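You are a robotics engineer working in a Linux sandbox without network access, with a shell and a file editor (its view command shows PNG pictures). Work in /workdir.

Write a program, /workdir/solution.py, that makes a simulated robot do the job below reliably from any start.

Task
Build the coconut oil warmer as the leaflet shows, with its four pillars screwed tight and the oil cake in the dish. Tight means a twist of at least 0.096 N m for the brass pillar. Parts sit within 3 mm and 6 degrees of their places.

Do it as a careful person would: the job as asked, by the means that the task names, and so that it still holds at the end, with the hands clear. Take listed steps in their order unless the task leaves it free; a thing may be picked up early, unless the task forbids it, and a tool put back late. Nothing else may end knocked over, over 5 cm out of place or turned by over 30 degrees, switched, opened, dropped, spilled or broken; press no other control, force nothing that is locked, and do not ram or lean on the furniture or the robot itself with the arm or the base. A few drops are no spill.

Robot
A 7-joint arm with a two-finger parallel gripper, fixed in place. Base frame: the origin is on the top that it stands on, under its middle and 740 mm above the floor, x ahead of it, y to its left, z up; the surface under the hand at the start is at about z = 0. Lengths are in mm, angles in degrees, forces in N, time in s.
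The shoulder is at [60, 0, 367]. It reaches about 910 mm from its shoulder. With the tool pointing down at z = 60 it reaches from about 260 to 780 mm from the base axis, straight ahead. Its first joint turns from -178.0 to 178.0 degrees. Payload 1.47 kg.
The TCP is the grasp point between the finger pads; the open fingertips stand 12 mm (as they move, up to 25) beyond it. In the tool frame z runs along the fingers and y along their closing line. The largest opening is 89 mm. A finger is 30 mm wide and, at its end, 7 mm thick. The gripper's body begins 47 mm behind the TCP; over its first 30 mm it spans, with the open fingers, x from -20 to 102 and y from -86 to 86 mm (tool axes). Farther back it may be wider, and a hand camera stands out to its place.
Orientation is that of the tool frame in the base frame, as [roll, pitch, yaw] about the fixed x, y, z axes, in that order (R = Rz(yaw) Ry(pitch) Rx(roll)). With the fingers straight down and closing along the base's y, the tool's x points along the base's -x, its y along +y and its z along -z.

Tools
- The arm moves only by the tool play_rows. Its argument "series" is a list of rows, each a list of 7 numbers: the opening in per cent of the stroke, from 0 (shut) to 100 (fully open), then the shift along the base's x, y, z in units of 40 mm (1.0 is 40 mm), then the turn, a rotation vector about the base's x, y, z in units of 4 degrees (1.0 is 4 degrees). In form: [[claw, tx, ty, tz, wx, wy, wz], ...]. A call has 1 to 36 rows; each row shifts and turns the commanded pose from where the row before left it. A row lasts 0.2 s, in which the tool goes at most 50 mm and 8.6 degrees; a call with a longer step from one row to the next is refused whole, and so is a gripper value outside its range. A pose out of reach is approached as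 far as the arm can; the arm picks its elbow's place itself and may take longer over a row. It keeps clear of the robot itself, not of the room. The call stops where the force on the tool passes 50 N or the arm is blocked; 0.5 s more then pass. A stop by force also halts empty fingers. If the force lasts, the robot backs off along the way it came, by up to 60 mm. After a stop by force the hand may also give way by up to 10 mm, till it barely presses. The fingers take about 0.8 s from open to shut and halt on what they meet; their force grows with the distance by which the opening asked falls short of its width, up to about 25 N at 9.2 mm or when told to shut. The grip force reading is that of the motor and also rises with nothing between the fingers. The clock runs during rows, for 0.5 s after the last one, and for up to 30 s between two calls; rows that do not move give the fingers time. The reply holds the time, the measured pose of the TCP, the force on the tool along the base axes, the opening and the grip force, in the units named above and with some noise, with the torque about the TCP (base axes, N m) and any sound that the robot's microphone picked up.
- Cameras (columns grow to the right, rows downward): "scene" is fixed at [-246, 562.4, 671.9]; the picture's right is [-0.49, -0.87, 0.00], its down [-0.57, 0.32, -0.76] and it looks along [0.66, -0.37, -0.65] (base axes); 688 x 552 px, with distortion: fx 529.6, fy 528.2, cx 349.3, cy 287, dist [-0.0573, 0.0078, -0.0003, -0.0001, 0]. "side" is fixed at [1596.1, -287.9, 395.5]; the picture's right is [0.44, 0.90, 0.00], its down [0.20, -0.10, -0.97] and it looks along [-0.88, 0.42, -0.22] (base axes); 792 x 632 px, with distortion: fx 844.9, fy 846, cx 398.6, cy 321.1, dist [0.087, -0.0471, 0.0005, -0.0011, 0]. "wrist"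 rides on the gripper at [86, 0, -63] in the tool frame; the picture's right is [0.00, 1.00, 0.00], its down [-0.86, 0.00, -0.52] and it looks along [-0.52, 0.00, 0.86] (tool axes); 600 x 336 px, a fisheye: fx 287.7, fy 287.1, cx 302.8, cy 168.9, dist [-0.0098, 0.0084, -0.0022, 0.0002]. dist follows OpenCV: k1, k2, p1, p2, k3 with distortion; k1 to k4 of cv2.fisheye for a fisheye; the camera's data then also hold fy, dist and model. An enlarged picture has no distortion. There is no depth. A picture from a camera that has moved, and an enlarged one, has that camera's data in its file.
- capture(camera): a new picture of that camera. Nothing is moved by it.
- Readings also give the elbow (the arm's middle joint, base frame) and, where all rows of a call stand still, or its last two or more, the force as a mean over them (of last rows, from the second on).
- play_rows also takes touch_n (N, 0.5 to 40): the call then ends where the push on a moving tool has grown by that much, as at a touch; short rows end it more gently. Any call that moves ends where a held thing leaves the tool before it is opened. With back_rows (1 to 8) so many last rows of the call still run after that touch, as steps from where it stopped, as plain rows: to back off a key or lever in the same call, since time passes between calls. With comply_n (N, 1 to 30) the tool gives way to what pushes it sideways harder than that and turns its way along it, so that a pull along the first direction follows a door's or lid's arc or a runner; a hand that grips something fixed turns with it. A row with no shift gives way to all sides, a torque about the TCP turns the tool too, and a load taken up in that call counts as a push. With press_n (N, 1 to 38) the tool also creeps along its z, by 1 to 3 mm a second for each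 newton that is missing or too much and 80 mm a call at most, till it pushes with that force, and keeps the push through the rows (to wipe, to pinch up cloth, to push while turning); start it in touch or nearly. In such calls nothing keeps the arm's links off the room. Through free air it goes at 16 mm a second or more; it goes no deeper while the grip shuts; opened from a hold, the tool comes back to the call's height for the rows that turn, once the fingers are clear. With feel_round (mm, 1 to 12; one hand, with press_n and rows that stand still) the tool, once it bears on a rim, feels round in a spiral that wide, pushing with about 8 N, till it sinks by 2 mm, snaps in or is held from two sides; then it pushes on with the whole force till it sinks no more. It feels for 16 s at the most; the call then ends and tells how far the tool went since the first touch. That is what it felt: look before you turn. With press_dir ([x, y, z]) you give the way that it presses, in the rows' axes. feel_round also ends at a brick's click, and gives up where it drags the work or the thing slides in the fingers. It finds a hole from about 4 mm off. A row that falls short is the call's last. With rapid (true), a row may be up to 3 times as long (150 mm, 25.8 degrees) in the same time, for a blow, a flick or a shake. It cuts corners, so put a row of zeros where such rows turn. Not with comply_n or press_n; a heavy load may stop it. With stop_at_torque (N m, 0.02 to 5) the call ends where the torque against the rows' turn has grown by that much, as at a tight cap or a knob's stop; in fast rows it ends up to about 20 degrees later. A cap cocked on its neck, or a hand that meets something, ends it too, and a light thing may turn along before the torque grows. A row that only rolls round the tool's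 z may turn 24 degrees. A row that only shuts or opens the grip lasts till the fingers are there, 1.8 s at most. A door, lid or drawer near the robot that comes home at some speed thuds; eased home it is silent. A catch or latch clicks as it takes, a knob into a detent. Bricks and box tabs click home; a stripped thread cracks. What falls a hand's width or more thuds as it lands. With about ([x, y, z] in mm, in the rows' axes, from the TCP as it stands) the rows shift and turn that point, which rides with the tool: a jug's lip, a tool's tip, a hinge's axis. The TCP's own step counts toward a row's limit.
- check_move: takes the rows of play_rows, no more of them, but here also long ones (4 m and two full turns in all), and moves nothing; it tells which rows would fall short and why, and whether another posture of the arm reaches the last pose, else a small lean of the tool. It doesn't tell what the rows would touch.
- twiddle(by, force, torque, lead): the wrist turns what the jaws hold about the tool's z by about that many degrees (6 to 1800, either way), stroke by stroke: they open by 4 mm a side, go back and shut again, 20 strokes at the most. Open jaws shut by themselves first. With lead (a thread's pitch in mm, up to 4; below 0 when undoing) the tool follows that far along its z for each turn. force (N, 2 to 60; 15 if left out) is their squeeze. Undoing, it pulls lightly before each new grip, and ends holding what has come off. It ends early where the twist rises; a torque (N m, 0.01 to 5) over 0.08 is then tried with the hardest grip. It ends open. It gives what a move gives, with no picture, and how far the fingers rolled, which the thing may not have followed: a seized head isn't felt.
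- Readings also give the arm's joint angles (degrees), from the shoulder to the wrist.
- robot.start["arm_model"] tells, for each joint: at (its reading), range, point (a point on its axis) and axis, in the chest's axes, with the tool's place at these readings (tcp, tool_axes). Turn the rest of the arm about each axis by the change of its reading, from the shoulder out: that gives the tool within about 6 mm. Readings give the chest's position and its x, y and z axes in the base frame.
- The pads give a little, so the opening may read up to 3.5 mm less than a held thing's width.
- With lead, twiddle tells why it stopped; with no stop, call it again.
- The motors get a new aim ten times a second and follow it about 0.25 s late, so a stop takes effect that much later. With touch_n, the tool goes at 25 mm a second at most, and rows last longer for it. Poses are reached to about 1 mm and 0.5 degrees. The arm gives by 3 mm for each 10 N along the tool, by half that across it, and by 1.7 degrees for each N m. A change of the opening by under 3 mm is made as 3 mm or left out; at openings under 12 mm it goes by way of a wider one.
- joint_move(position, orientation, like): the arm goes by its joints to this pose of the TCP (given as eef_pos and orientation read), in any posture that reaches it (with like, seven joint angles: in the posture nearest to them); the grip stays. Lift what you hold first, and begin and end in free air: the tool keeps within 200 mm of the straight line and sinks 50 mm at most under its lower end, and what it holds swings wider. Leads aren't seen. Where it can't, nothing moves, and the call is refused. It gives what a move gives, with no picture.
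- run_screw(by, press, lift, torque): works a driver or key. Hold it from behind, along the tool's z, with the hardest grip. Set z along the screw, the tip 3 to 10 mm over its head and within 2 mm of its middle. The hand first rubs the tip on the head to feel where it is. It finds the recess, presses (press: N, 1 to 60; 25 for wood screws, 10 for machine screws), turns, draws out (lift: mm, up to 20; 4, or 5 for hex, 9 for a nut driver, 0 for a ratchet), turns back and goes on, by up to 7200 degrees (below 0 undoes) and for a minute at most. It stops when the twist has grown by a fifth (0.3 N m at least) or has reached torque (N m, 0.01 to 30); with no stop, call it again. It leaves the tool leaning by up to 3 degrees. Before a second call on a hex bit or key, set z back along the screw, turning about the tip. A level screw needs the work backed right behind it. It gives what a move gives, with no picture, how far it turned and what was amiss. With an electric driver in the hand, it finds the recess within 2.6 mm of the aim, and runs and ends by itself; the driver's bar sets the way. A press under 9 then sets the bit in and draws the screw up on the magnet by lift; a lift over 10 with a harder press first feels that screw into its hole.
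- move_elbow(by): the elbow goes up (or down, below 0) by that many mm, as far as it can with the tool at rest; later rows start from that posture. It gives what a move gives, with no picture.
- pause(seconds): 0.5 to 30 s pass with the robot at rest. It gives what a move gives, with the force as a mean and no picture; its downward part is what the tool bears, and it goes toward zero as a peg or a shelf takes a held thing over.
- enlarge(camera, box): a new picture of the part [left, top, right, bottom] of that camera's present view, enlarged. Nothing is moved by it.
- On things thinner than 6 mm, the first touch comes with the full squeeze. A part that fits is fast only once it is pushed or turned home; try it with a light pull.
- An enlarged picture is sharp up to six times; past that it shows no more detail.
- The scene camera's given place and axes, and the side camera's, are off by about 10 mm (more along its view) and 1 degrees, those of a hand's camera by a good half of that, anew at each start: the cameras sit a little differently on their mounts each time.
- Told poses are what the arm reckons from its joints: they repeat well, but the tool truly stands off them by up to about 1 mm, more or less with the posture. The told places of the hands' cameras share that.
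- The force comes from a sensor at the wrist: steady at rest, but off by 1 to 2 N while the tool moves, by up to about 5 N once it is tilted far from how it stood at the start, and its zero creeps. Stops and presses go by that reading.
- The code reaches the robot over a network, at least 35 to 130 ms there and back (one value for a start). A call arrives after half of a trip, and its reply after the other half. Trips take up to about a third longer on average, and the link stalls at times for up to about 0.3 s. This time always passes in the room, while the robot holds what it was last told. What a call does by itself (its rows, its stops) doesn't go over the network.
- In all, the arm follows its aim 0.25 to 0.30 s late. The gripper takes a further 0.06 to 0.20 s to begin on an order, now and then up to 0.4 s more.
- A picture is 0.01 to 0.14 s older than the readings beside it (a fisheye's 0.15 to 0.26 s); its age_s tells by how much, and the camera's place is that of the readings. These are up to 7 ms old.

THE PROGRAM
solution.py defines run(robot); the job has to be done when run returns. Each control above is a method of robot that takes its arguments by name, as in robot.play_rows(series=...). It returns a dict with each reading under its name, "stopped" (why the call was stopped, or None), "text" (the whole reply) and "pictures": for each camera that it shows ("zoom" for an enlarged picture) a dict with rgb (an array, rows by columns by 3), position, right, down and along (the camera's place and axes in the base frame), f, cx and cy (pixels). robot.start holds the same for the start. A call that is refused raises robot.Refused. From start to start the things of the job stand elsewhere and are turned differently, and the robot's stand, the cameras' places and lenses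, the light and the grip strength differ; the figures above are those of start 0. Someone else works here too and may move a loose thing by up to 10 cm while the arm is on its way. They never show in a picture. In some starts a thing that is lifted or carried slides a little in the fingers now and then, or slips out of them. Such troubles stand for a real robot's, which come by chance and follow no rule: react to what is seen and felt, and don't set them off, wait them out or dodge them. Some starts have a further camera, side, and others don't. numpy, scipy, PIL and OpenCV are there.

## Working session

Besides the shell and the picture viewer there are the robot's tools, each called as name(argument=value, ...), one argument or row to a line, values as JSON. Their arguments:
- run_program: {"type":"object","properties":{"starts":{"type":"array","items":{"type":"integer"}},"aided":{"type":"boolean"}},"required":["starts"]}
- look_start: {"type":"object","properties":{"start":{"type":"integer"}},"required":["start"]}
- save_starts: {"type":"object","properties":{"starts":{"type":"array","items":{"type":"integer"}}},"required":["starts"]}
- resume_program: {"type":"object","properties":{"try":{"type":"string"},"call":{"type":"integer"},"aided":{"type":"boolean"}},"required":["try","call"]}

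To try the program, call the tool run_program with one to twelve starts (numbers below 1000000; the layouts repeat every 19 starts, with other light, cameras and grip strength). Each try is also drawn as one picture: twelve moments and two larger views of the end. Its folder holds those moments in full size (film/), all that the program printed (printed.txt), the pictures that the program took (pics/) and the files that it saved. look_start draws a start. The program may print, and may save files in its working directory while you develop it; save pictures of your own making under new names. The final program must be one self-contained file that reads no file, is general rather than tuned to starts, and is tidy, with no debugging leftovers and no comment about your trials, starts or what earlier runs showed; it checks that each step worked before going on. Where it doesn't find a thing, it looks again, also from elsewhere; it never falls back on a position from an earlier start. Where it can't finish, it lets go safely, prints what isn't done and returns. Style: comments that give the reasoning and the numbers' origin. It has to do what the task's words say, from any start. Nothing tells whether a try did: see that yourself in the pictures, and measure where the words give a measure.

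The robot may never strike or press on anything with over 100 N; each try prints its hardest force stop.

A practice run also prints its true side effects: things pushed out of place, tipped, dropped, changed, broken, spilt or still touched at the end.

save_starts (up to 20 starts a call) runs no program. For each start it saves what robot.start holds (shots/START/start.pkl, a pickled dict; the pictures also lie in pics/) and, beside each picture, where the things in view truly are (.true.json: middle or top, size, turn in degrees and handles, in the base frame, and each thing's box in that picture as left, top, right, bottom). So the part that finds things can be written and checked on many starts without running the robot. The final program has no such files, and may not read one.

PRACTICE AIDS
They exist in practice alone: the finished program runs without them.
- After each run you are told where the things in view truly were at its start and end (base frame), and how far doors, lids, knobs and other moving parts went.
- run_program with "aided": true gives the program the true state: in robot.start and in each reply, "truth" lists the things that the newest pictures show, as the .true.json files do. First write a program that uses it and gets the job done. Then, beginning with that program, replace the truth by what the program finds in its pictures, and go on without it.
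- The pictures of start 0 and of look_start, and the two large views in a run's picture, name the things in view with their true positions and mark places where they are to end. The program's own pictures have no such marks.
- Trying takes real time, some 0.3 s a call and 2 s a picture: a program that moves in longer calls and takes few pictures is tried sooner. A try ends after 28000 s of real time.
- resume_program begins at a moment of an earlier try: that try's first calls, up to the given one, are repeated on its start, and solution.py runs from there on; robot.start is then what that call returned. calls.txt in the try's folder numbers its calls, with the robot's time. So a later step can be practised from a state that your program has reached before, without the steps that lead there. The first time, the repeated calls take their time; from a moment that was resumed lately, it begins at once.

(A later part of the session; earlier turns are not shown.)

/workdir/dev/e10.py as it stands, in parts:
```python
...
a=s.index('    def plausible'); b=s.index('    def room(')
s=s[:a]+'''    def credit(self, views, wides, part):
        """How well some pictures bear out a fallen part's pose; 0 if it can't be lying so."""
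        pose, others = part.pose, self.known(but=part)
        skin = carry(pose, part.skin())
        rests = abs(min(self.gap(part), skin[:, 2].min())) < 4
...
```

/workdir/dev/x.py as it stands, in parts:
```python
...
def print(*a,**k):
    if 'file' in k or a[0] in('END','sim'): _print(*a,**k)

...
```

run_program(
  starts=[61,62,63,64,65,66,67,68,69,70],
)

```text
start 61: the program ran to its end; ended at 1188 s after 603 calls; force stops 0; side effects: none; picture: runs/035_start61/film.png
truly, at the start (base frame, mm): slate base middle [432.0, 81.0, 23.0], turned -80.0 degrees; candle cup middle [405.0, 306.0, 7.0], turned -114.0 degrees; tealight middle [659.0, 28.0, 9.0], turned 88.0 degrees; glass chimney middle [750.0, 264.0, 28.0], turned -159.0 degrees; top plate middle [568.0, 313.0, 16.0], turned 13.0 degrees; teal dish middle [214.0, 327.0, 21.0], turned -124.0 degrees; coconut oil cake middle [87.0, 342.0, 9.0], turned -113.0 degrees; teal lid middle [646.0, 184.0, 15.0], turned -94.0 degrees; round brush middle [242.0, 203.0, 69.0], turned -7.0 degrees; oil dipper middle [297.0, 196.0, 63.0], turned -7.0 degrees; brass pillar middle [179.0, 154.0, 50.0], turned -7.0 degrees; brass pillar middle [235.0, 147.0, 50.0], turned -7.0 degrees; brass pillar middle [290.0, 140.0, 50.0], turned -7.0 degrees; brass pillar middle [186.0, 209.0, 50.0], turned -7.0 degrees; parts block middle [238.0, 175.0, 11.0], turned -7.0 degrees
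truly, at the end (base frame, mm): slate base middle [431.0, 81.0, 23.0], turned -80.0 degrees; candle cup middle [426.0, 108.0, 27.0], turned -143.0 degrees; tealight middle [426.0, 108.0, 35.0], turned 98.0 degrees; glass chimney middle [426.0, 109.0, 48.0], turned -168.0 degrees; top plate middle [426.0, 107.0, 102.0], turned 11.0 degrees; teal dish middle [427.0, 108.0, 117.0], turned -173.0 degrees; coconut oil cake middle [426.0, 108.0, 119.0], turned 177.0 degrees; teal lid middle [427.0, 107.0, 147.0], turned -94.0 degrees; round brush middle [479.0, 8.0, 84.0], turned -50.0 degrees; oil dipper middle [412.0, -4.0, 78.0], turned -49.0 degrees; brass pillar middle [480.0, 71.0, 65.0], turned 177.0 degrees; brass pillar middle [389.0, 55.0, 65.0], turned 125.0 degrees; brass pillar middle [373.0, 145.0, 65.0], turned -40.0 degrees; brass pillar middle [463.0, 162.0, 65.0], turned -3.0 degrees

start 62: the program ran to its end; ended at 1189 s after 632 calls; force stops 0; side effects: none; picture: runs/035_start62/film.png
truly, at the start (base frame, mm): slate base middle [515.0, 311.0, 23.0], turned -92.0 degrees; candle cup middle [543.0, 102.0, 7.0], turned 104.0 degrees; tealight middle [870.0, 24.0, 9.0], turned -137.0 degrees; glass chimney middle [661.0, 303.0, 28.0], turned -162.0 degrees; top plate middle [807.0, 292.0, 16.0], turned 24.0 degrees; teal dish middle [204.0, -13.0, 21.0], turned -13.0 degrees; coconut oil cake middle [303.0, 359.0, 9.0], turned -167.0 degrees; teal lid middle [697.0, 51.0, 15.0], turned -69.0 degrees; round brush middle [292.0, 233.0, 69.0], turned -4.0 degrees; oil dipper middle [348.0, 229.0, 63.0], turned -4.0 degrees; brass pillar middle [232.0, 181.0, 50.0], turned -4.0 degrees; brass pillar middle [288.0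, 177.0, 50.0], turned -4.0 degrees; brass pillar middle [344.0, 173.0, 50.0], turned -4.0 degrees; brass pillar middle [236.0, 237.0, 50.0], turned -4.0 degrees; leaflet middle [446.0, 594.0, 133.0], turned 1.0 degrees; parts block middle [290.0, 205.0, 11.0], turned -4.0 degrees
truly, at the end (base frame, mm): slate base middle [515.0, 311.0, 23.0], turned -92.0 degrees; candle cup middle [517.0, 339.0, 27.0], turned 101.0 degrees; tealight middle [517.0, 338.0, 35.0], turned -99.0 degrees; glass chimney middle [517.0, 339.0, 48.0], turned -175.0 degrees; top plate middle [516.0, 339.0, 102.0], turned 88.0 degrees; teal dish middle [517.0, 338.0, 117.0], turned 25.0 degrees; coconut oil cake middle [517.0, 339.0, 119.0], turned 166.0 degrees; teal lid middle [518.0, 338.0, 147.0], turned -41.0 degrees; round brush middle [545.0, 229.0, 84.0], turned -23.0 degrees; oil dipper middle [478.0, 232.0, 78.0], turned -14.0 degrees; brass pillar middle [560.0, 291.0, 65.0], turned -37.0 degrees; brass pillar middle [468.0, 295.0, 65.0], turned -26.0 degrees; brass pillar middle [472.0, 387.0, 65.0], turned -26.0 degrees; brass pillar middle [564.0, 383.0, 65.0], turned -2.0 degrees; leaflet middle [446.0, 594.0, 133.0], turned 1.0 degrees; parts block middle [290.0, 205.0, 11.0], turned -4.0 degrees

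start 63: the program ran to its end; ended at 1276 s after 656 calls; force stops 0; side effects: none; picture: runs/035_start63/film.png
truly, at the start (base frame, mm): slate base middle [517.0, -164.0, 23.0], turned 128.0 degrees; candle cup middle [504.0, 162.0, 7.0], turned 117.0 degrees; tealight middle [798.0, -178.0, 9.0], turned -150.0 degrees; glass chimney middle [883.0, -72.0, 28.0], turned -165.0 degrees; top plate middle [678.0, 59.0, 16.0], turned -18.0 degrees; teal dish middle [183.0, 29.0, 21.0], turned -9.0 degrees; coconut oil cake middle [45.0, -176.0, 9.0], turned -145.0 degrees; teal lid middle [828.0, 94.0, 15.0], turned 15.0 degrees; round brush middle [371.0, 125.0, 69.0], turned -28.0 degrees; oil dipper middle [420.0, 98.0, 63.0], turned -28.0 degrees; brass pillar middle [295.0, 102.0, 50.0], turned -28.0 degrees; brass pillar middle [344.0, 75.0, 50.0], turned -28.0 degrees; brass pillar middle [394.0, 49.0, 50.0], turned -28.0 degrees; brass pillar middle [321.0, 151.0, 50.0], turned -28.0 degrees; parts block middle [358.0, 100.0, 11.0], turned -28.0 degrees; plate rest middle [678.0, 59.0, 6.0], turned -18.0 degrees
truly, at the end (base frame, mm): slate base middle [517.0, -164.0, 23.0], turned 129.0 degrees; candle cup middle [534.0, -186.0, 27.0], turned 55.0 degrees; tealight middle [534.0, -186.0, 35.0], turned -3.0 degrees; glass chimney middle [535.0, -186.0, 48.0], turned -161.0 degrees; top plate middle [534.0, -186.0, 102.0], turned -52.0 degrees; teal dish middle [534.0, -186.0, 117.0], turned -41.0 degrees; coconut oil cake middle [536.0, -185.0, 119.0], turned -72.0 degrees; teal lid middle [534.0, -186.0, 147.0], turned -16.0 degrees; round brush middle [439.0, -122.0, 84.0], turned -69.0 degrees; oil dipper middle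 [493.0, -80.0, 78.0], turned -52.0 degrees; brass pillar middle [469.0, -179.0, 65.0], turned -89.0 degrees; brass pillar middle [541.0, -121.0, 65.0], turned -86.0 degrees; brass pillar middle [599.0, -193.0, 65.0], turned -81.0 degrees; brass pillar middle [527.0, -251.0, 65.0], turned -28.0 degrees

start 64: the program ran to its end; ended at 1154 s after 613 calls; force stops 0; side effects: none; picture: runs/035_start64/film.png
truly, at the start (base frame, mm): slate base middle [404.0, 337.0, 23.0], turned 148.0 degrees; candle cup middle [567.0, 124.0, 7.0], turned 42.0 degrees; tealight middle [448.0, 122.0, 9.0], turned -118.0 degrees; glass chimney middle [723.0, 358.0, 28.0], turned 7.0 degrees; top plate middle [519.0, 496.0, 16.0], turned 20.0 degrees; teal dish middle [178.0, 56.0, 21.0], turned 179.0 degrees; coconut oil cake middle [291.0, -71.0, 9.0], turned 157.0 degrees; teal lid middle [646.0, 212.0, 15.0], turned 84.0 degrees; round brush middle [232.0, 207.0, 69.0], turned 40.0 degrees; oil dipper middle [275.0, 242.0, 63.0], turned 40.0 degrees; brass pillar middle [225.0, 128.0, 50.0], turned 40.0 degrees; brass pillar middle [268.0, 164.0, 50.0], turned 40.0 degrees; brass pillar middle [311.0, 199.0, 50.0], turned 40.0 degrees; brass pillar middle [189.0, 171.0, 50.0], turned 40.0 degrees; parts block middle [250.0, 185.0, 11.0], turned 40.0 degrees; leaflet middle [265.0, 610.0, 133.0], turned 46.0 degrees
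truly, at the end (base frame, mm): slate base middle [403.0, 337.0, 23.0], turned 148.0 degrees; candle cup middle [426.0, 322.0, 27.0], turned 80.0 degrees; tealight middle [426.0, 322.0, 35.0], turned -89.0 degrees; glass chimney middle [426.0, 321.0, 48.0], turned 25.0 degrees; top plate middle [426.0, 322.0, 102.0], turned 58.0 degrees; teal dish middle [426.0, 323.0, 117.0], turned -151.0 degrees; coconut oil cake middle [426.0, 323.0, 119.0], turned -146.0 degrees; teal lid middle [426.0, 322.0, 147.0], turned 101.0 degrees; round brush middle [316.0, 350.0, 84.0], turned 48.0 degrees; oil dipper middle [353.0, 408.0, 78.0], turned 48.0 degrees; brass pillar middle [363.0, 307.0, 65.0], turned 58.0 degrees; brass pillar middle [412.0, 385.0, 65.0], turned 118.0 degrees; brass pillar middle [490.0, 336.0, 65.0], turned 88.0 degrees; brass pillar middle [441.0, 258.0, 65.0], turned 58.0 degrees; leaflet middle [265.0, 610.0, 133.0], turned 46.0 degrees; plate rest middle [519.0, 496.0, 6.0], turned 20.0 degrees

start 65: the program ran to its end; ended at 1228 s after 614 calls; force stops 0; side effects: none; picture: runs/035_start65/film.png
truly, at the start (base frame, mm): slate base middle [377.0, -340.0, 23.0], turned 137.0 degrees; candle cup middle [487.0, -256.0, 7.0], turned -126.0 degrees; tealight middle [242.0, 19.0, 9.0], turned 70.0 degrees; glass chimney middle [362.0, -67.0, 28.0], turned -145.0 degrees; top plate middle [147.0, -187.0, 16.0], turned 135.0 degrees; teal dish middle [346.0, -502.0, 21.0], turned 166.0 degrees; coconut oil cake middle [621.0, -422.0, 9.0], turned 133.0 degrees; teal lid middle [200.0, -405.0, 15.0], turned -16.0 degrees; round brush middle [512.0, -516.0, 69.0], turned 122.0 degrees; oil dipper middle [482.0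, -469.0, 63.0], turned 122.0 degrees; brass pillar middle [589.0, -533.0, 50.0], turned 122.0 degrees; brass pillar middle [559.0, -486.0, 50.0], turned 122.0 degrees; brass pillar middle [529.0, -439.0, 50.0], turned 122.0 degrees; brass pillar middle [542.0, -563.0, 50.0], turned 122.0 degrees; parts block middle [536.0, -501.0, 11.0], turned 122.0 degrees; plate rest middle [147.0, -187.0, 6.0], turned 135.0 degrees
truly, at the end (base frame, mm): slate base middle [377.0, -340.0, 23.0], turned 137.0 degrees; candle cup middle [398.0, -360.0, 27.0], turned -139.0 degrees; tealight middle [398.0, -360.0, 35.0], turned 27.0 degrees; glass chimney middle [396.0, -359.0, 48.0], turned -177.0 degrees; top plate middle [396.0, -360.0, 102.0], turned 136.0 degrees; teal dish middle [397.0, -360.0, 117.0], turned -178.0 degrees; coconut oil cake middle [398.0, -360.0, 119.0], turned 121.0 degrees; teal lid middle [398.0, -360.0, 147.0], turned 11.0 degrees; round brush middle [295.0, -309.0, 84.0], turned 116.0 degrees; oil dipper middle [341.0, -260.0, 78.0], turned 121.0 degrees; brass pillar middle [332.0, -361.0, 65.0], turned 102.0 degrees; brass pillar middle [395.0, -295.0, 65.0], turned 92.0 degrees; brass pillar middle [462.0, -358.0, 65.0], turned 68.0 degrees; brass pillar middle [399.0, -425.0, 65.0], turned 117.0 degrees

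start 66: the program ran to its end; ended at 1135 s after 609 calls; force stops 0; side effects: none; picture: runs/035_start66/film.png
truly, at the start (base frame, mm): slate base middle [426.0, 304.0, 23.0], turned 84.0 degrees; candle cup middle [339.0, 134.0, 7.0], turned -50.0 degrees; tealight middle [28.0, 331.0, 9.0], turned 3.0 degrees; glass chimney middle [262.0, 330.0, 28.0], turned 94.0 degrees; top plate middle [211.0, 149.0, 16.0], turned 147.0 degrees; teal dish middle [752.0, 170.0, 21.0], turned -152.0 degrees; coconut oil cake middle [616.0, 338.0, 9.0], turned -24.0 degrees; teal lid middle [342.0, 29.0, 15.0], turned 83.0 degrees; round brush middle [486.0, 44.0, 69.0], turned -180.0 degrees; oil dipper middle [430.0, 43.0, 63.0], turned -180.0 degrees; brass pillar middle [542.0, 100.0, 50.0], turned -180.0 degrees; brass pillar middle [486.0, 100.0, 50.0], turned -180.0 degrees; brass pillar middle [430.0, 99.0, 50.0], turned -180.0 degrees; brass pillar middle [542.0, 44.0, 50.0], turned -180.0 degrees; parts block middle [486.0, 72.0, 11.0], turned -180.0 degrees; plate rest middle [211.0, 149.0, 6.0], turned 147.0 degrees
truly, at the end (base frame, mm): slate base middle [426.0, 303.0, 23.0], turned 84.0 degrees; candle cup middle [423.0, 275.0, 27.0], turned -65.0 degrees; tealight middle [423.0, 275.0, 35.0], turned -83.0 degrees; glass chimney middle [424.0, 276.0, 48.0], turned 38.0 degrees; top plate middle [423.0, 276.0, 102.0], turned 84.0 degrees; teal dish middle [422.0, 276.0, 117.0], turned -128.0 degrees; coconut oil cake middle [422.0, 276.0, 119.0], turned -20.0 degrees; teal lid middle [422.0, 277.0, 147.0], turned 87.0 degrees; round brush middle [399.0, 386.0, 84.0], turned -135.0 degrees; oil dipper middle [468.0,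 379.0, 78.0], turned -146.0 degrees; brass pillar middle [382.0, 326.0, 65.0], turned -152.0 degrees; brass pillar middle [473.0, 316.0, 65.0], turned 171.0 degrees; brass pillar middle [464.0, 225.0, 65.0], turned 139.0 degrees; brass pillar middle [373.0, 234.0, 65.0], turned -144.0 degrees

start 67: the program ran to its end; ended at 1178 s after 599 calls; force stops 0; side effects: none; picture: runs/035_start67/film.png
truly, at the start (base frame, mm): slate base middle [555.0, -140.0, 23.0], turned 138.0 degrees; candle cup middle [362.0, -265.0, 7.0], turned -70.0 degrees; tealight middle [403.0, 67.0, 9.0], turned 170.0 degrees; glass chimney middle [258.0, 151.0, 28.0], turned 165.0 degrees; top plate middle [283.0, -97.0, 16.0], turned 158.0 degrees; teal dish middle [545.0, -386.0, 21.0], turned 25.0 degrees; coconut oil cake middle [759.0, -115.0, 9.0], turned -177.0 degrees; teal lid middle [412.0, -203.0, 15.0], turned 136.0 degrees; round brush middle [658.0, -357.0, 69.0], turned 143.0 degrees; oil dipper middle [613.0, -324.0, 63.0], turned 143.0 degrees; brass pillar middle [736.0, -346.0, 50.0], turned 143.0 degrees; brass pillar middle [691.0, -312.0, 50.0], turned 143.0 degrees; brass pillar middle [647.0, -279.0, 50.0], turned 143.0 degrees; brass pillar middle [703.0, -391.0, 50.0], turned 143.0 degrees; plate rest middle [283.0, -97.0, 6.0], turned 158.0 degrees
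truly, at the end (base frame, mm): slate base middle [554.0, -140.0, 23.0], turned 138.0 degrees; candle cup middle [575.0, -158.0, 27.0], turned -62.0 degrees; tealight middle [575.0, -158.0, 35.0], turned 125.0 degrees; glass chimney middle [575.0, -159.0, 48.0], turned 104.0 degrees; top plate middle [575.0, -158.0, 102.0], turned 48.0 degrees; teal dish middle [575.0, -158.0, 117.0], turned 33.0 degrees; coconut oil cake middle [574.0, -159.0, 119.0], turned 165.0 degrees; teal lid middle [576.0, -158.0, 147.0], turned 145.0 degrees; round brush middle [472.0, -111.0, 84.0], turned 158.0 degrees; oil dipper middle [516.0, -61.0, 78.0], turned 168.0 degrees; brass pillar middle [510.0, -162.0, 65.0], turned 168.0 degrees; brass pillar middle [571.0, -93.0, 65.0], turned 120.0 degrees; brass pillar middle [640.0, -155.0, 65.0], turned 98.0 degrees; brass pillar middle [578.0, -223.0, 65.0], turned 148.0 degrees

start 68: the program ran to its end; ended at 1259 s after 647 calls; force stops 0; side effects: none; picture: runs/035_start68/film.png
truly, at the start (base frame, mm): slate base middle [440.0, 235.0, 23.0], turned 180.0 degrees; candle cup middle [385.0, 395.0, 7.0], turned 79.0 degrees; tealight middle [283.0, 284.0, 9.0], turned 4.0 degrees; glass chimney middle [414.0, 92.0, 28.0], turned 120.0 degrees; top plate middle [255.0, 99.0, 16.0], turned -174.0 degrees; teal dish middle [600.0, 100.0, 21.0], turned 180.0 degrees; coconut oil cake middle [695.0, 75.0, 9.0], turned 19.0 degrees; teal lid middle [246.0, 384.0, 15.0], turned -172.0 degrees; round brush middle [716.0, 238.0, 69.0], turned -163.0 degrees; oil dipper middle [662.0, 222.0, 63.0], turned -163.0 degrees; brass pillar middle [753.0, 308.0, 50.0], turned -163.0 degrees; brass pillar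 middle [699.0, 292.0, 50.0], turned -163.0 degrees; brass pillar middle [646.0, 275.0, 50.0], turned -163.0 degrees; brass pillar middle [769.0, 255.0, 50.0], turned -163.0 degrees; plate rest middle [255.0, 99.0, 6.0], turned -174.0 degrees
truly, at the end (base frame, mm): slate base middle [440.0, 234.0, 23.0], turned 180.0 degrees; candle cup middle [467.0, 234.0, 27.0], turned 39.0 degrees; tealight middle [467.0, 234.0, 35.0], turned -39.0 degrees; glass chimney middle [467.0, 233.0, 48.0], turned 117.0 degrees; top plate middle [468.0, 233.0, 102.0], turned 0.0 degrees; teal dish middle [467.0, 233.0, 117.0], turned -161.0 degrees; coconut oil cake middle [467.0, 234.0, 119.0], turned 34.0 degrees; teal lid middle [467.0, 232.0, 147.0], turned -174.0 degrees; round brush middle [359.0, 200.0, 84.0], turned -150.0 degrees; oil dipper middle [359.0, 268.0, 78.0], turned -140.0 degrees; brass pillar middle [422.0, 188.0, 65.0], turned -140.0 degrees; brass pillar middle [422.0, 280.0, 65.0], turned 175.0 degrees; brass pillar middle [514.0, 280.0, 65.0], turned 140.0 degrees; brass pillar middle [514.0, 188.0, 65.0], turned -159.0 degrees

start 69: the program ran to its end; ended at 1169 s after 609 calls; force stops 0; side effects: none; picture: runs/035_start69/film.png
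truly, at the start (base frame, mm): slate base middle [542.0, 63.0, 23.0], turned 87.0 degrees; candle cup middle [445.0, 383.0, 7.0], turned 173.0 degrees; tealight middle [149.0, 256.0, 9.0], turned 74.0 degrees; glass chimney middle [285.0, 323.0, 28.0], turned 156.0 degrees; top plate middle [305.0, 66.0, 16.0], turned 159.0 degrees; teal dish middle [868.0, 36.0, 21.0], turned 147.0 degrees; coconut oil cake middle [630.0, 360.0, 9.0], turned 145.0 degrees; teal lid middle [384.0, 233.0, 15.0], turned 171.0 degrees; round brush middle [752.0, 199.0, 69.0], turned -173.0 degrees; oil dipper middle [696.0, 192.0, 63.0], turned -173.0 degrees; brass pillar middle [800.0, 261.0, 50.0], turned -173.0 degrees; brass pillar middle [745.0, 254.0, 50.0], turned -173.0 degrees; brass pillar middle [689.0, 247.0, 50.0], turned -173.0 degrees; brass pillar middle [807.0, 205.0, 50.0], turned -173.0 degrees; leaflet middle [532.0, -183.0, 133.0], turned 176.0 degrees; plate rest middle [305.0, 66.0, 6.0], turned 159.0 degrees
truly, at the end (base frame, mm): slate base middle [542.0, 63.0, 23.0], turned 87.0 degrees; candle cup middle [541.0, 36.0, 27.0], turned 130.0 degrees; tealight middle [540.0, 36.0, 35.0], turned 9.0 degrees; glass chimney middle [541.0, 36.0, 48.0], turned 104.0 degrees; top plate middle [540.0, 35.0, 102.0], turned 87.0 degrees; teal dish middle [541.0, 35.0, 117.0], turned -66.0 degrees; coconut oil cake middle [540.0, 35.0, 119.0], turned 115.0 degrees; teal lid middle [541.0, 36.0, 147.0], turned 138.0 degrees; round brush middle [512.0, 145.0, 84.0], turned -173.0 degrees; oil dipper middle [580.0, 142.0, 78.0], turned -173.0 degrees; brass pillar middle [497.0, 84.0, 65.0], turned -158.0 degrees; brass pillar middle [589.0, 79.0, 65.0], turned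 140.0 degrees; brass pillar middle [584.0, -13.0, 65.0], turned 110.0 degrees; brass pillar middle [492.0, -8.0, 65.0], turned 173.0 degrees; parts block middle [748.0, 226.0, 11.0], turned -173.0 degrees

start 70: the program ran to its end; ended at 1191 s after 639 calls; force stops 0; side effects: none; picture: runs/035_start70/film.png
truly, at the start (base frame, mm): slate base middle [376.0, 354.0, 23.0], turned 96.0 degrees; candle cup middle [157.0, 316.0, 7.0], turned -70.0 degrees; tealight middle [175.0, 392.0, 9.0], turned 58.0 degrees; glass chimney middle [276.0, 543.0, 28.0], turned 1.0 degrees; top plate middle [189.0, 196.0, 16.0], turned 170.0 degrees; teal dish middle [573.0, 199.0, 21.0], turned -127.0 degrees; coconut oil cake middle [784.0, 235.0, 9.0], turned -111.0 degrees; teal lid middle [-4.0, 330.0, 15.0], turned -153.0 degrees; round brush middle [652.0, 291.0, 69.0], turned 176.0 degrees; oil dipper middle [596.0, 294.0, 63.0], turned 176.0 degrees; brass pillar middle [712.0, 343.0, 50.0], turned 176.0 degrees; brass pillar middle [656.0, 347.0, 50.0], turned 176.0 degrees; brass pillar middle [600.0, 350.0, 50.0], turned 176.0 degrees; brass pillar middle [708.0, 287.0, 50.0], turned 176.0 degrees; leaflet middle [383.0, -42.0, 133.0], turned 174.0 degrees; plate rest middle [189.0, 196.0, 6.0], turned 170.0 degrees
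truly, at the end (base frame, mm): slate base middle [376.0, 353.0, 23.0], turned 96.0 degrees; candle cup middle [379.0, 326.0, 27.0], turned -123.0 degrees; tealight middle [379.0, 326.0, 35.0], turned 4.0 degrees; glass chimney middle [379.0, 326.0, 48.0], turned -42.0 degrees; top plate middle [379.0, 325.0, 102.0], turned 6.0 degrees; teal dish middle [380.0, 325.0, 117.0], turned -100.0 degrees; coconut oil cake middle [379.0, 324.0, 119.0], turned -87.0 degrees; teal lid middle [380.0, 326.0, 147.0], turned 153.0 degrees; round brush middle [333.0, 430.0, 84.0], turned -153.0 degrees; oil dipper middle [402.0, 437.0, 78.0], turned -164.0 degrees; brass pillar middle [329.0, 366.0, 65.0], turned -150.0 degrees; brass pillar middle [420.0, 376.0, 65.0], turned -178.0 degrees; brass pillar middle [430.0, 285.0, 65.0], turned 152.0 degrees; brass pillar middle [339.0, 275.0, 65.0], turned -161.0 degrees
```

```bash
cd /workdir/runs; ls 035_start63 035_start63/film; wc -c 035_start*/printed.txt | tail -11; grep -n "twiddle" 035_start63/calls.txt | cut -c1-260; tail -3 035_start63/calls.txt | cut -c1-200; for d in 035_start*; do echo $d $(grep -c twiddle $d/calls.txt) $(grep -ci "left the tool\|thud\|crack" $d/calls.txt); done
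```

```text
035_start63:
calls.txt
film
film.png
pics
printed.txt
solution.py

035_start63/film:
00_0s.png
01_25s.png
02_54s.png
03_92s.png
04_118s.png
05_241s.png
06_356s.png
07_516s.png
08_645s.png
09_870s.png
10_1072s.png
11_1276s.png
0 035_start61/printed.txt
0 035_start62/printed.txt
0 035_start63/printed.txt
0 035_start64/printed.txt
0 035_start65/printed.txt
0 035_start66/printed.txt
0 035_start67/printed.txt
0 035_start68/printed.txt
0 035_start69/printed.txt
0 035_start70/printed.txt
0 total
91:91 191.7 s twiddle
92:92 225.8 s twiddle
147:147 355.6 s twiddle
148:148 390.5 s twiddle
200:200 516.2 s twiddle
201:201 550.4 s twiddle
295:295 744.9 s twiddle
296:296 779.5 s twiddle
654 1274.6 s pause
655 1274.8 s enlarge
656 1276.0 s enlarge
035_start61 8 0
035_start62 8 0
035_start63 8 0
035_start64 8 0
035_start65 8 0
035_start66 8 0
035_start67 8 0
035_start68 8 0
035_start69 8 0
035_start70 8 0
```

View /workdir/runs/035_start63/film.png

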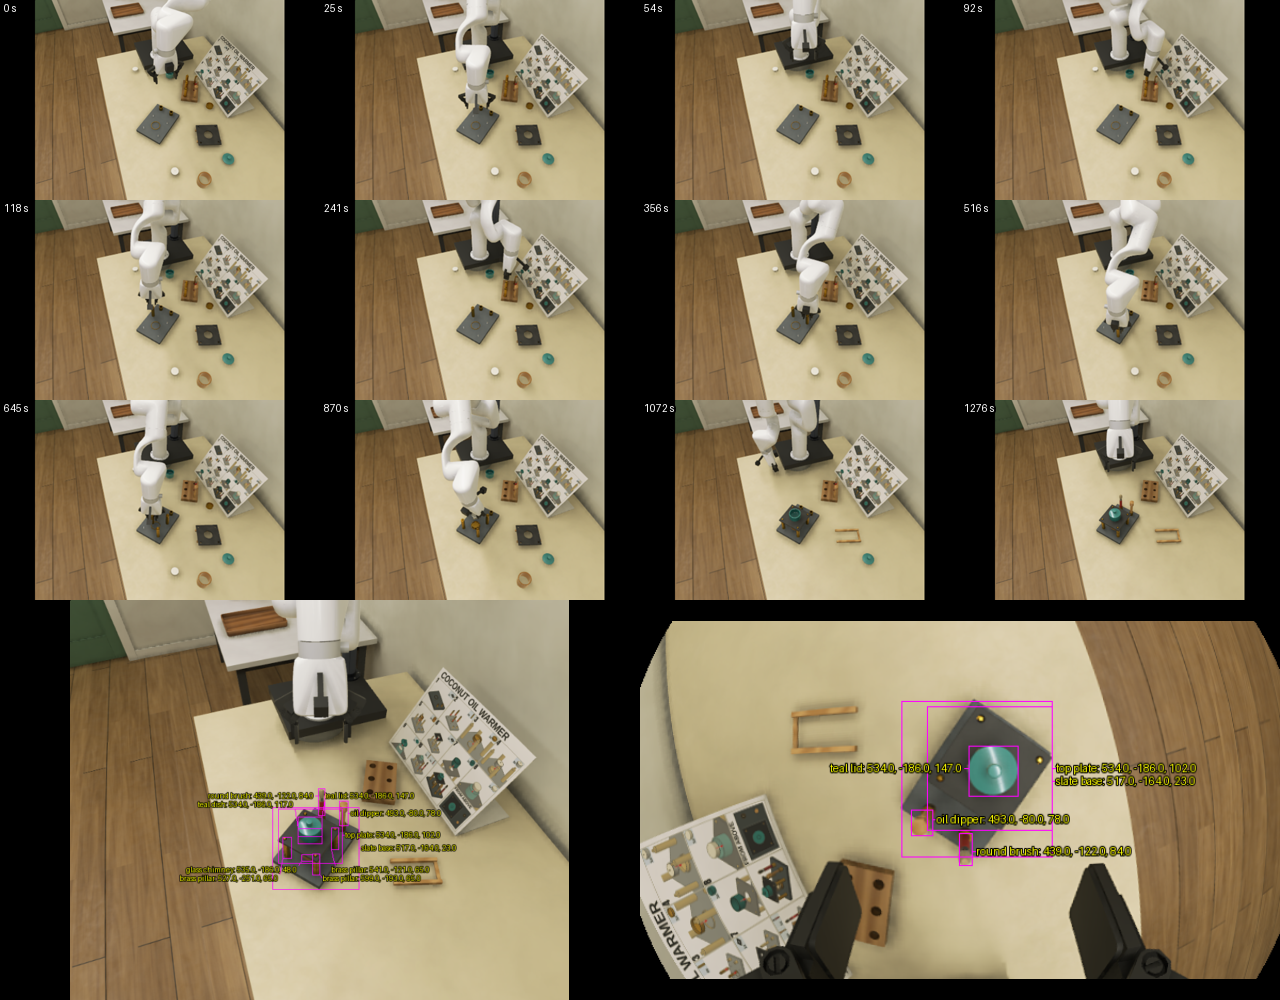

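```bash
cd /workdir/dev; cat > meas.py <<'EOF'
import numpy as np,sys
# slate x y yaw | cup tealight chimney plate dish cake lid brush dipper pillars*4 (x y z) | plate yaw
Z=dict(cup=27,tealight=35,chimney=48,plate=102,dish=117,cake=119,lid=147,brush=84,dipper=78,p1=65,p2=65,p3=65,p4=65)
for line in open(sys.argv[1]):
    v=np.array(line.replace(',',' ').split(),float); s,(x,y,a),P,py=int(v[0]),v[1:4],v[4:43].reshape(13,3),v[43]
    c,n=np.cos(np.radians(a)),np.sin(np.radians(a)); L=(P[:,:2]-[x,y])@np.array([[c,-n],[n,c]]); out={}
    for (k,z),l,p in zip(Z.items(),L,P):
        goals=[(80,34)] if k=='brush' else [(80,-34)] if k=='dipper' else [(-28+i,j) for i in(46,-46) for j in(46,-46)] if k[1].isdigit() else [(-28,0)]
        out[k]=min(np.linalg.norm([*(l-g),p[2]-z]) for g in goals)
    k=max(out,key=out.get); print(s,'worst',k,round(out[k],1),'mm; plate turn',(py-a+45)%90-45)
EOF
cat > m35.txt <<'EOF'
61 431 81 -80 426 108 27 426 108 35 426 109 48 426 107 102 427 108 117 426 108 119 427 107 147 479 8 84 412 -4 78 480 71 65 389 55 65 373 145 65 463 162 65 11
62 515 311 -92 517 339 27 517 338 35 517 339 48 516 339 102 517 338 117 517 339 119 518 338 147 545 229 84 478 232 78 560 291 65 468 295 65 472 387 65 564 383 65 88
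63 517 -164 129 534 -186 27 534 -186 35 535 -186 48 534 -186 102 534 -186 117 536 -185 119 534 -186 147 439 -122 84 493 -80 78 469 -179 65 541 -121 65 599 -193 65 527 -251 65 -52
64 403 337 148 426 322 27 426 322 35 426 321 48 426 322 102 426 323 117 426 323 119 426 322 147 316 350 84 353 408 78 363 307 65 412 385 65 490 336 65 441 258 65 58
65 377 -340 137 398 -360 27 398 -360 35 396 -359 48 396 -360 102 397 -360 117 398 -360 119 398 -360 147 295 -309 84 341 -260 78 332 -361 65 395 -295 65 462 -358 65 399 -425 65 136
66 426 303 84 423 275 27 423 275 35 424 276 48 423 276 102 422 276 117 422 276 119 422 277 147 399 386 84 468 379 78 382 326 65 473 316 65 464 225 65 373 234 65 84
67 554 -140 138 575 -158 27 575 -158 35 575 -159 48 575 -158 102 575 -158 117 574 -159 119 576 -158 147 472 -111 84 516 -61 78 510 -162 65 571 -93 65 640 -155 65 578 -223 65 48
68 440 234 180 467 234 27 467 234 35 467 233 48 468 233 102 467 233 117 467 234 119 467 232 147 359 200 84 359 268 78 422 188 65 422 280 65 514 280 65 514 188 65 0
69 542 63 87 541 36 27 540 36 35 541 36 48 540 35 102 541 35 117 540 35 119 541 36 147 512 145 84 580 142 78 497 84 65 589 79 65 584 -13 65 492 -8 65 87
70 376 353 96 379 326 27 379 326 35 379 326 48 379 325 102 380 325 117 379 324 119 380 326 147 333 430 84 402 437 78 329 366 65 420 376 65 430 285 65 339 275 65 6
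EOF
python3 meas.py m35.txt; python3 - <<'EOF'
from PIL import Image
import glob
ims=[Image.open(f).crop((640,600,1280,1000)).resize((400,250)) for f in sorted(glob.glob('/workdir/runs/035_start*/film.png'))]
o=Image.new('RGB',(1600,750))
for i,m in enumerate(ims): o.paste(m,(i%4*400,i//4*250))
o.save('/workdir/v/a.png')
EOF
sed -n 203,296p ../runs/035_start63/calls.txt | awk '{printf "%s:%s ",$2,substr($4,1,4)}' | fold -w 200
```

```text
61 worst lid 1.8 mm; plate turn 1.0
62 worst lid 2.2 mm; plate turn 0.0
63 worst brush 1.7 mm; plate turn -1.0
64 worst chimney 1.4 mm; plate turn 0.0
65 worst plate 1.7 mm; plate turn -1.0
66 worst lid 2.1 mm; plate turn 0.0
67 worst lid 1.4 mm; plate turn 0.0
68 worst lid 2.2 mm; plate turn 0.0
69 worst tealight 1.1 mm; plate turn 0.0
70 worst lid 1.4 mm; plate turn 0.0
554.0:play 555.2:paus 555.3:enla 555.9:enla 556.6:chec 557.1:chec 560.6:play 561.5:move 565.0:play 566.1:paus 566.2:enla 566.7:enla 567.9:play 572.0:play 572.8:play 574.1:play 575.2:paus 577.4:play 57
8.5:paus 578.7:enla 579.0:chec 580.5:chec 582.7:play 583.9:move 586.5:play 589.5:play 591.2:paus 594.0:play 594.3:chec 596.5:play 597.6:paus 597.8:capt 599.2:chec 600.1:play 601.2:paus 601.4:enla 601.
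5:capt 601.8:chec 604.0:play 606.3:play 608.4:play 610.4:play 611.5:paus 611.6:enla 611.8:capt 612.1:chec 617.9:play 619.7:move 620.8:paus 620.9:enla 621.0:capt 635.2:chec 635.4:chec 639.3:play 640.4:
paus 640.5:enla 641.5:play 645.4:play 646.2:play 647.0:play 648.3:play 649.4:paus 651.6:play 652.8:paus 652.9:enla 653.2:chec 653.5:chec 655.5:play 656.6:paus 656.8:enla 657.1:enla 658.5:play 660.7:pl
ay 662.2:play 663.0:play 665.1:play 666.2:play 667.9:play 669.9:play 671.0:paus 671.1:enla 671.8:enla 672.1:chec 672.3:chec 674.6:play 675.7:paus 675.8:enla 677.2:play 681.1:play 681.9:play 682.8:play
 683.6:play 744.9:twid 779.5:twid 
```

View /workdir/v/a.png

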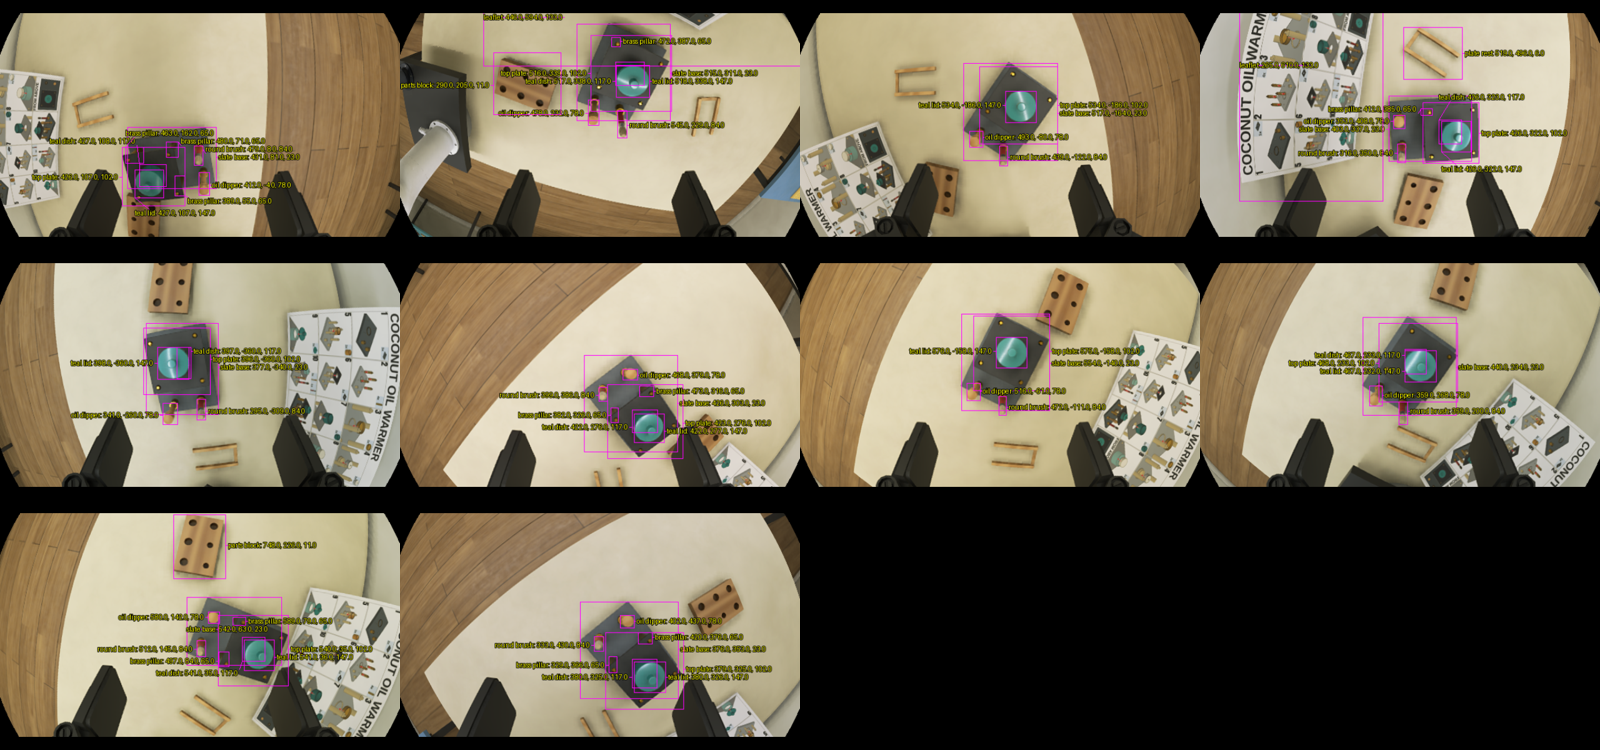

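```bash
cd /workdir/runs; cat > ../dev/rec.py <<'EOF'
import sys,glob
for d in sorted(glob.glob(f'/workdir/runs/{sys.argv[1]}_start*')):
    L=[l.split() for l in open(d+'/calls.txt') if l[0].isdigit()]; first=next(float(l[1]) for l in L if l[3]=='twiddle')
    T=[float(l[1]) for l in L]
    print(d[-7:],'wide pictures after the survey:',[(l[0],l[1]) for l in L if l[3]=='capture' and float(l[1])>first-75],
          'long pauses:',[(l[0],l[1]) for l,t in zip(L[1:],T) if l[3]=='pause' and float(l[1])-t>1.45 and float(l[1])-t<1.9][:6])
EOF
python3 ../dev/rec.py 035 | cut -c1-330; ls 035_start63/pics | wc -l; ls 035_start63/pics | grep png | sed -n 1,400p | tr '\n' ' ' | cut -c1-900
```

```text
start61 wide pictures after the survey: [] long pauses: []
start62 wide pictures after the survey: [] long pauses: []
start63 wide pictures after the survey: [('234', '597.8'), ('239', '601.5'), ('247', '611.8'), ('253', '621.0')] long pauses: [('229', '591.2')]
start64 wide pictures after the survey: [('424', '920.4')] long pauses: [('413', '910.4')]
start65 wide pictures after the survey: [] long pauses: []
start66 wide pictures after the survey: [] long pauses: []
start67 wide pictures after the survey: [] long pauses: []
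start68 wide pictures after the survey: [('502', '1059.7'), ('507', '1062.5'), ('515', '1072.7'), ('520', '1080.1')] long pauses: [('497', '1052.6')]
start69 wide pictures after the survey: [] long pauses: []
start70 wide pictures after the survey: [] long pauses: []
262
000_scene.png 000_side.png 000_wrist.png 009_wrist.png 010_zoom.png 015_zoom.png 019_zoom.png 024_zoom.png 029_zoom.png 035_zoom.png 041_wrist.png 042_zoom.png 043_zoom.png 044_zoom.png 045_zoom.png 046_zoom.png 051_wrist.png 052_zoom.png 053_zoom.png 054_zoom.png 062_zoom.png 063_zoom.png 073_zoom.png 081_zoom.png 082_zoom.png 097_zoom.png 098_zoom.png 103_zoom.png 116_zoom.png 117_zoom.png 126_zoom.png 127_zoom.png 139_zoom.png 145_zoom.png 146_zoom.png 161_zoom.png 162_zoom.png 167_zoom.png 178_zoom.png 179_zoom.png 185_zoom.png 186_zoom.png 196_zoom.png 203_zoom.png 204_zoom.png 218_zoom.png 219_zoom.png 224_zoom.png 235_zoom.png 236_zoom.png 243_zoom.png 244_zoom.png 252_zoom.png 265_wrist.png 269_zoom.png 270_wrist.png 278_zoom.png 279_wrist.png 284_zoom.png 285_wrist.png 290_zoom.png 300_zoom.png 305_zoom.png 306_zoom.png 316_zoom.png 317_zoom.png 322_zoom.png 336_zoom.png 337_zoo
```

```bash
cd /workdir/runs; for d in 035_start64 035_start68; do echo $d; ls $d/pics | grep -n "wrist.png" | tr '\n' ' '; echo; done; sed -n 395,445p 035_start64/calls.txt | awk '{printf "%s:%s ",$2,substr($4,1,4)}' | fold -w 200; echo; sed -n 478,545p 035_start68/calls.txt | awk '{printf "%s:%s ",$2,substr($4,1,4)}' | fold -w 200; python3 - <<'EOF'
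from PIL import Image,ImageDraw
import glob,os
rows=[]
for d in ('035_start63','035_start64','035_start68'):
    fs=sorted(f for f in glob.glob(f'/workdir/runs/{d}/pics/*.png')); w=[i for i,f in enumerate(fs) if 'wrist' in f and int(os.path.basename(f)[:3])>150][0]
    rows.append([fs[k] for k in (w-3,w-2,w-1,w,w+1,w+3)])
o=Image.new('RGB',(1800,780)); D=ImageDraw.Draw(o)
for r,row in enumerate(rows):
    for c,f in enumerate(row):
        m=Image.open(f).convert('RGB'); m.thumbnail((298,245)); o.paste(m,(c*300,r*260+14)); D.text((c*300,r*260),f[18:].replace('pics/',''))
o.save('/workdir/v/a.png')
EOF
```

```text
035_start64
6:000_wrist.png 8:008_wrist.png 22:040_wrist.png 36:051_wrist.png 178:463_wrist.png 
035_start68
6:000_wrist.png 8:008_wrist.png 22:041_wrist.png 38:053_wrist.png 206:544_wrist.png 210:549_wrist.png 214:557_wrist.png 218:562_wrist.png 
889.2:play 890.2:paus 890.3:enla 891.2:enla 892.0:chec 892.2:chec 894.4:play 897.0:play 898.1:paus 898.1:enla 899.1:play 902.9:play 903.7:play 904.5:play 905.3:play 906.1:play 907.8:play 908.8:paus 91
0.4:paus 913.2:play 913.4:chec 916.4:play 917.5:paus 917.5:enla 917.9:enla 918.2:enla 918.5:chec 919.3:play 920.4:paus 920.4:capt 920.7:enla 921.5:chec 921.7:chec 924.7:play 925.8:paus 925.8:enla 926.
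9:play 930.9:play 931.7:play 932.5:play 933.3:play 934.1:play 936.0:play 937.1:paus 939.3:play 940.3:paus 940.4:enla 940.8:chec 941.0:chec 944.8:play 945.9:paus 
1026.1:play 1028.7:play 1030.2:play 1031.9:play 1033.9:play 1035.1:paus 1035.2:enla 1036.4:enla 1037.0:chec 1037.2:chec 1040.1:play 1041.2:paus 1041.4:enla 1042.4:play 1046.3:play 1047.1:play 1048.4:p
lay 1049.5:paus 1051.0:play 1052.6:paus 1055.5:play 1055.8:chec 1058.5:play 1059.6:paus 1059.7:capt 1060.2:chec 1061.1:play 1062.2:paus 1062.3:enla 1062.5:capt 1062.8:chec 1065.0:play 1067.1:play 1069
.2:play 1071.3:play 1072.4:paus 1072.5:enla 1072.7:capt 1073.0:chec 1078.7:play 1079.8:paus 1080.0:enla 1080.1:capt 1095.7:chec 1095.9:chec 1098.8:play 1100.0:paus 1100.1:enla 1101.1:play 1105.2:play 
1106.0:play 1106.9:play 1107.8:play 1109.3:play 1110.4:paus 1112.7:play 1113.8:paus 1113.9:enla 1114.3:chec 1114.6:chec 1118.1:play 1119.2:paus 1119.3:enla 1119.8:enla 1121.0:chec 1121.3:chec 1122.9:p
lay 1124.1:paus 
```

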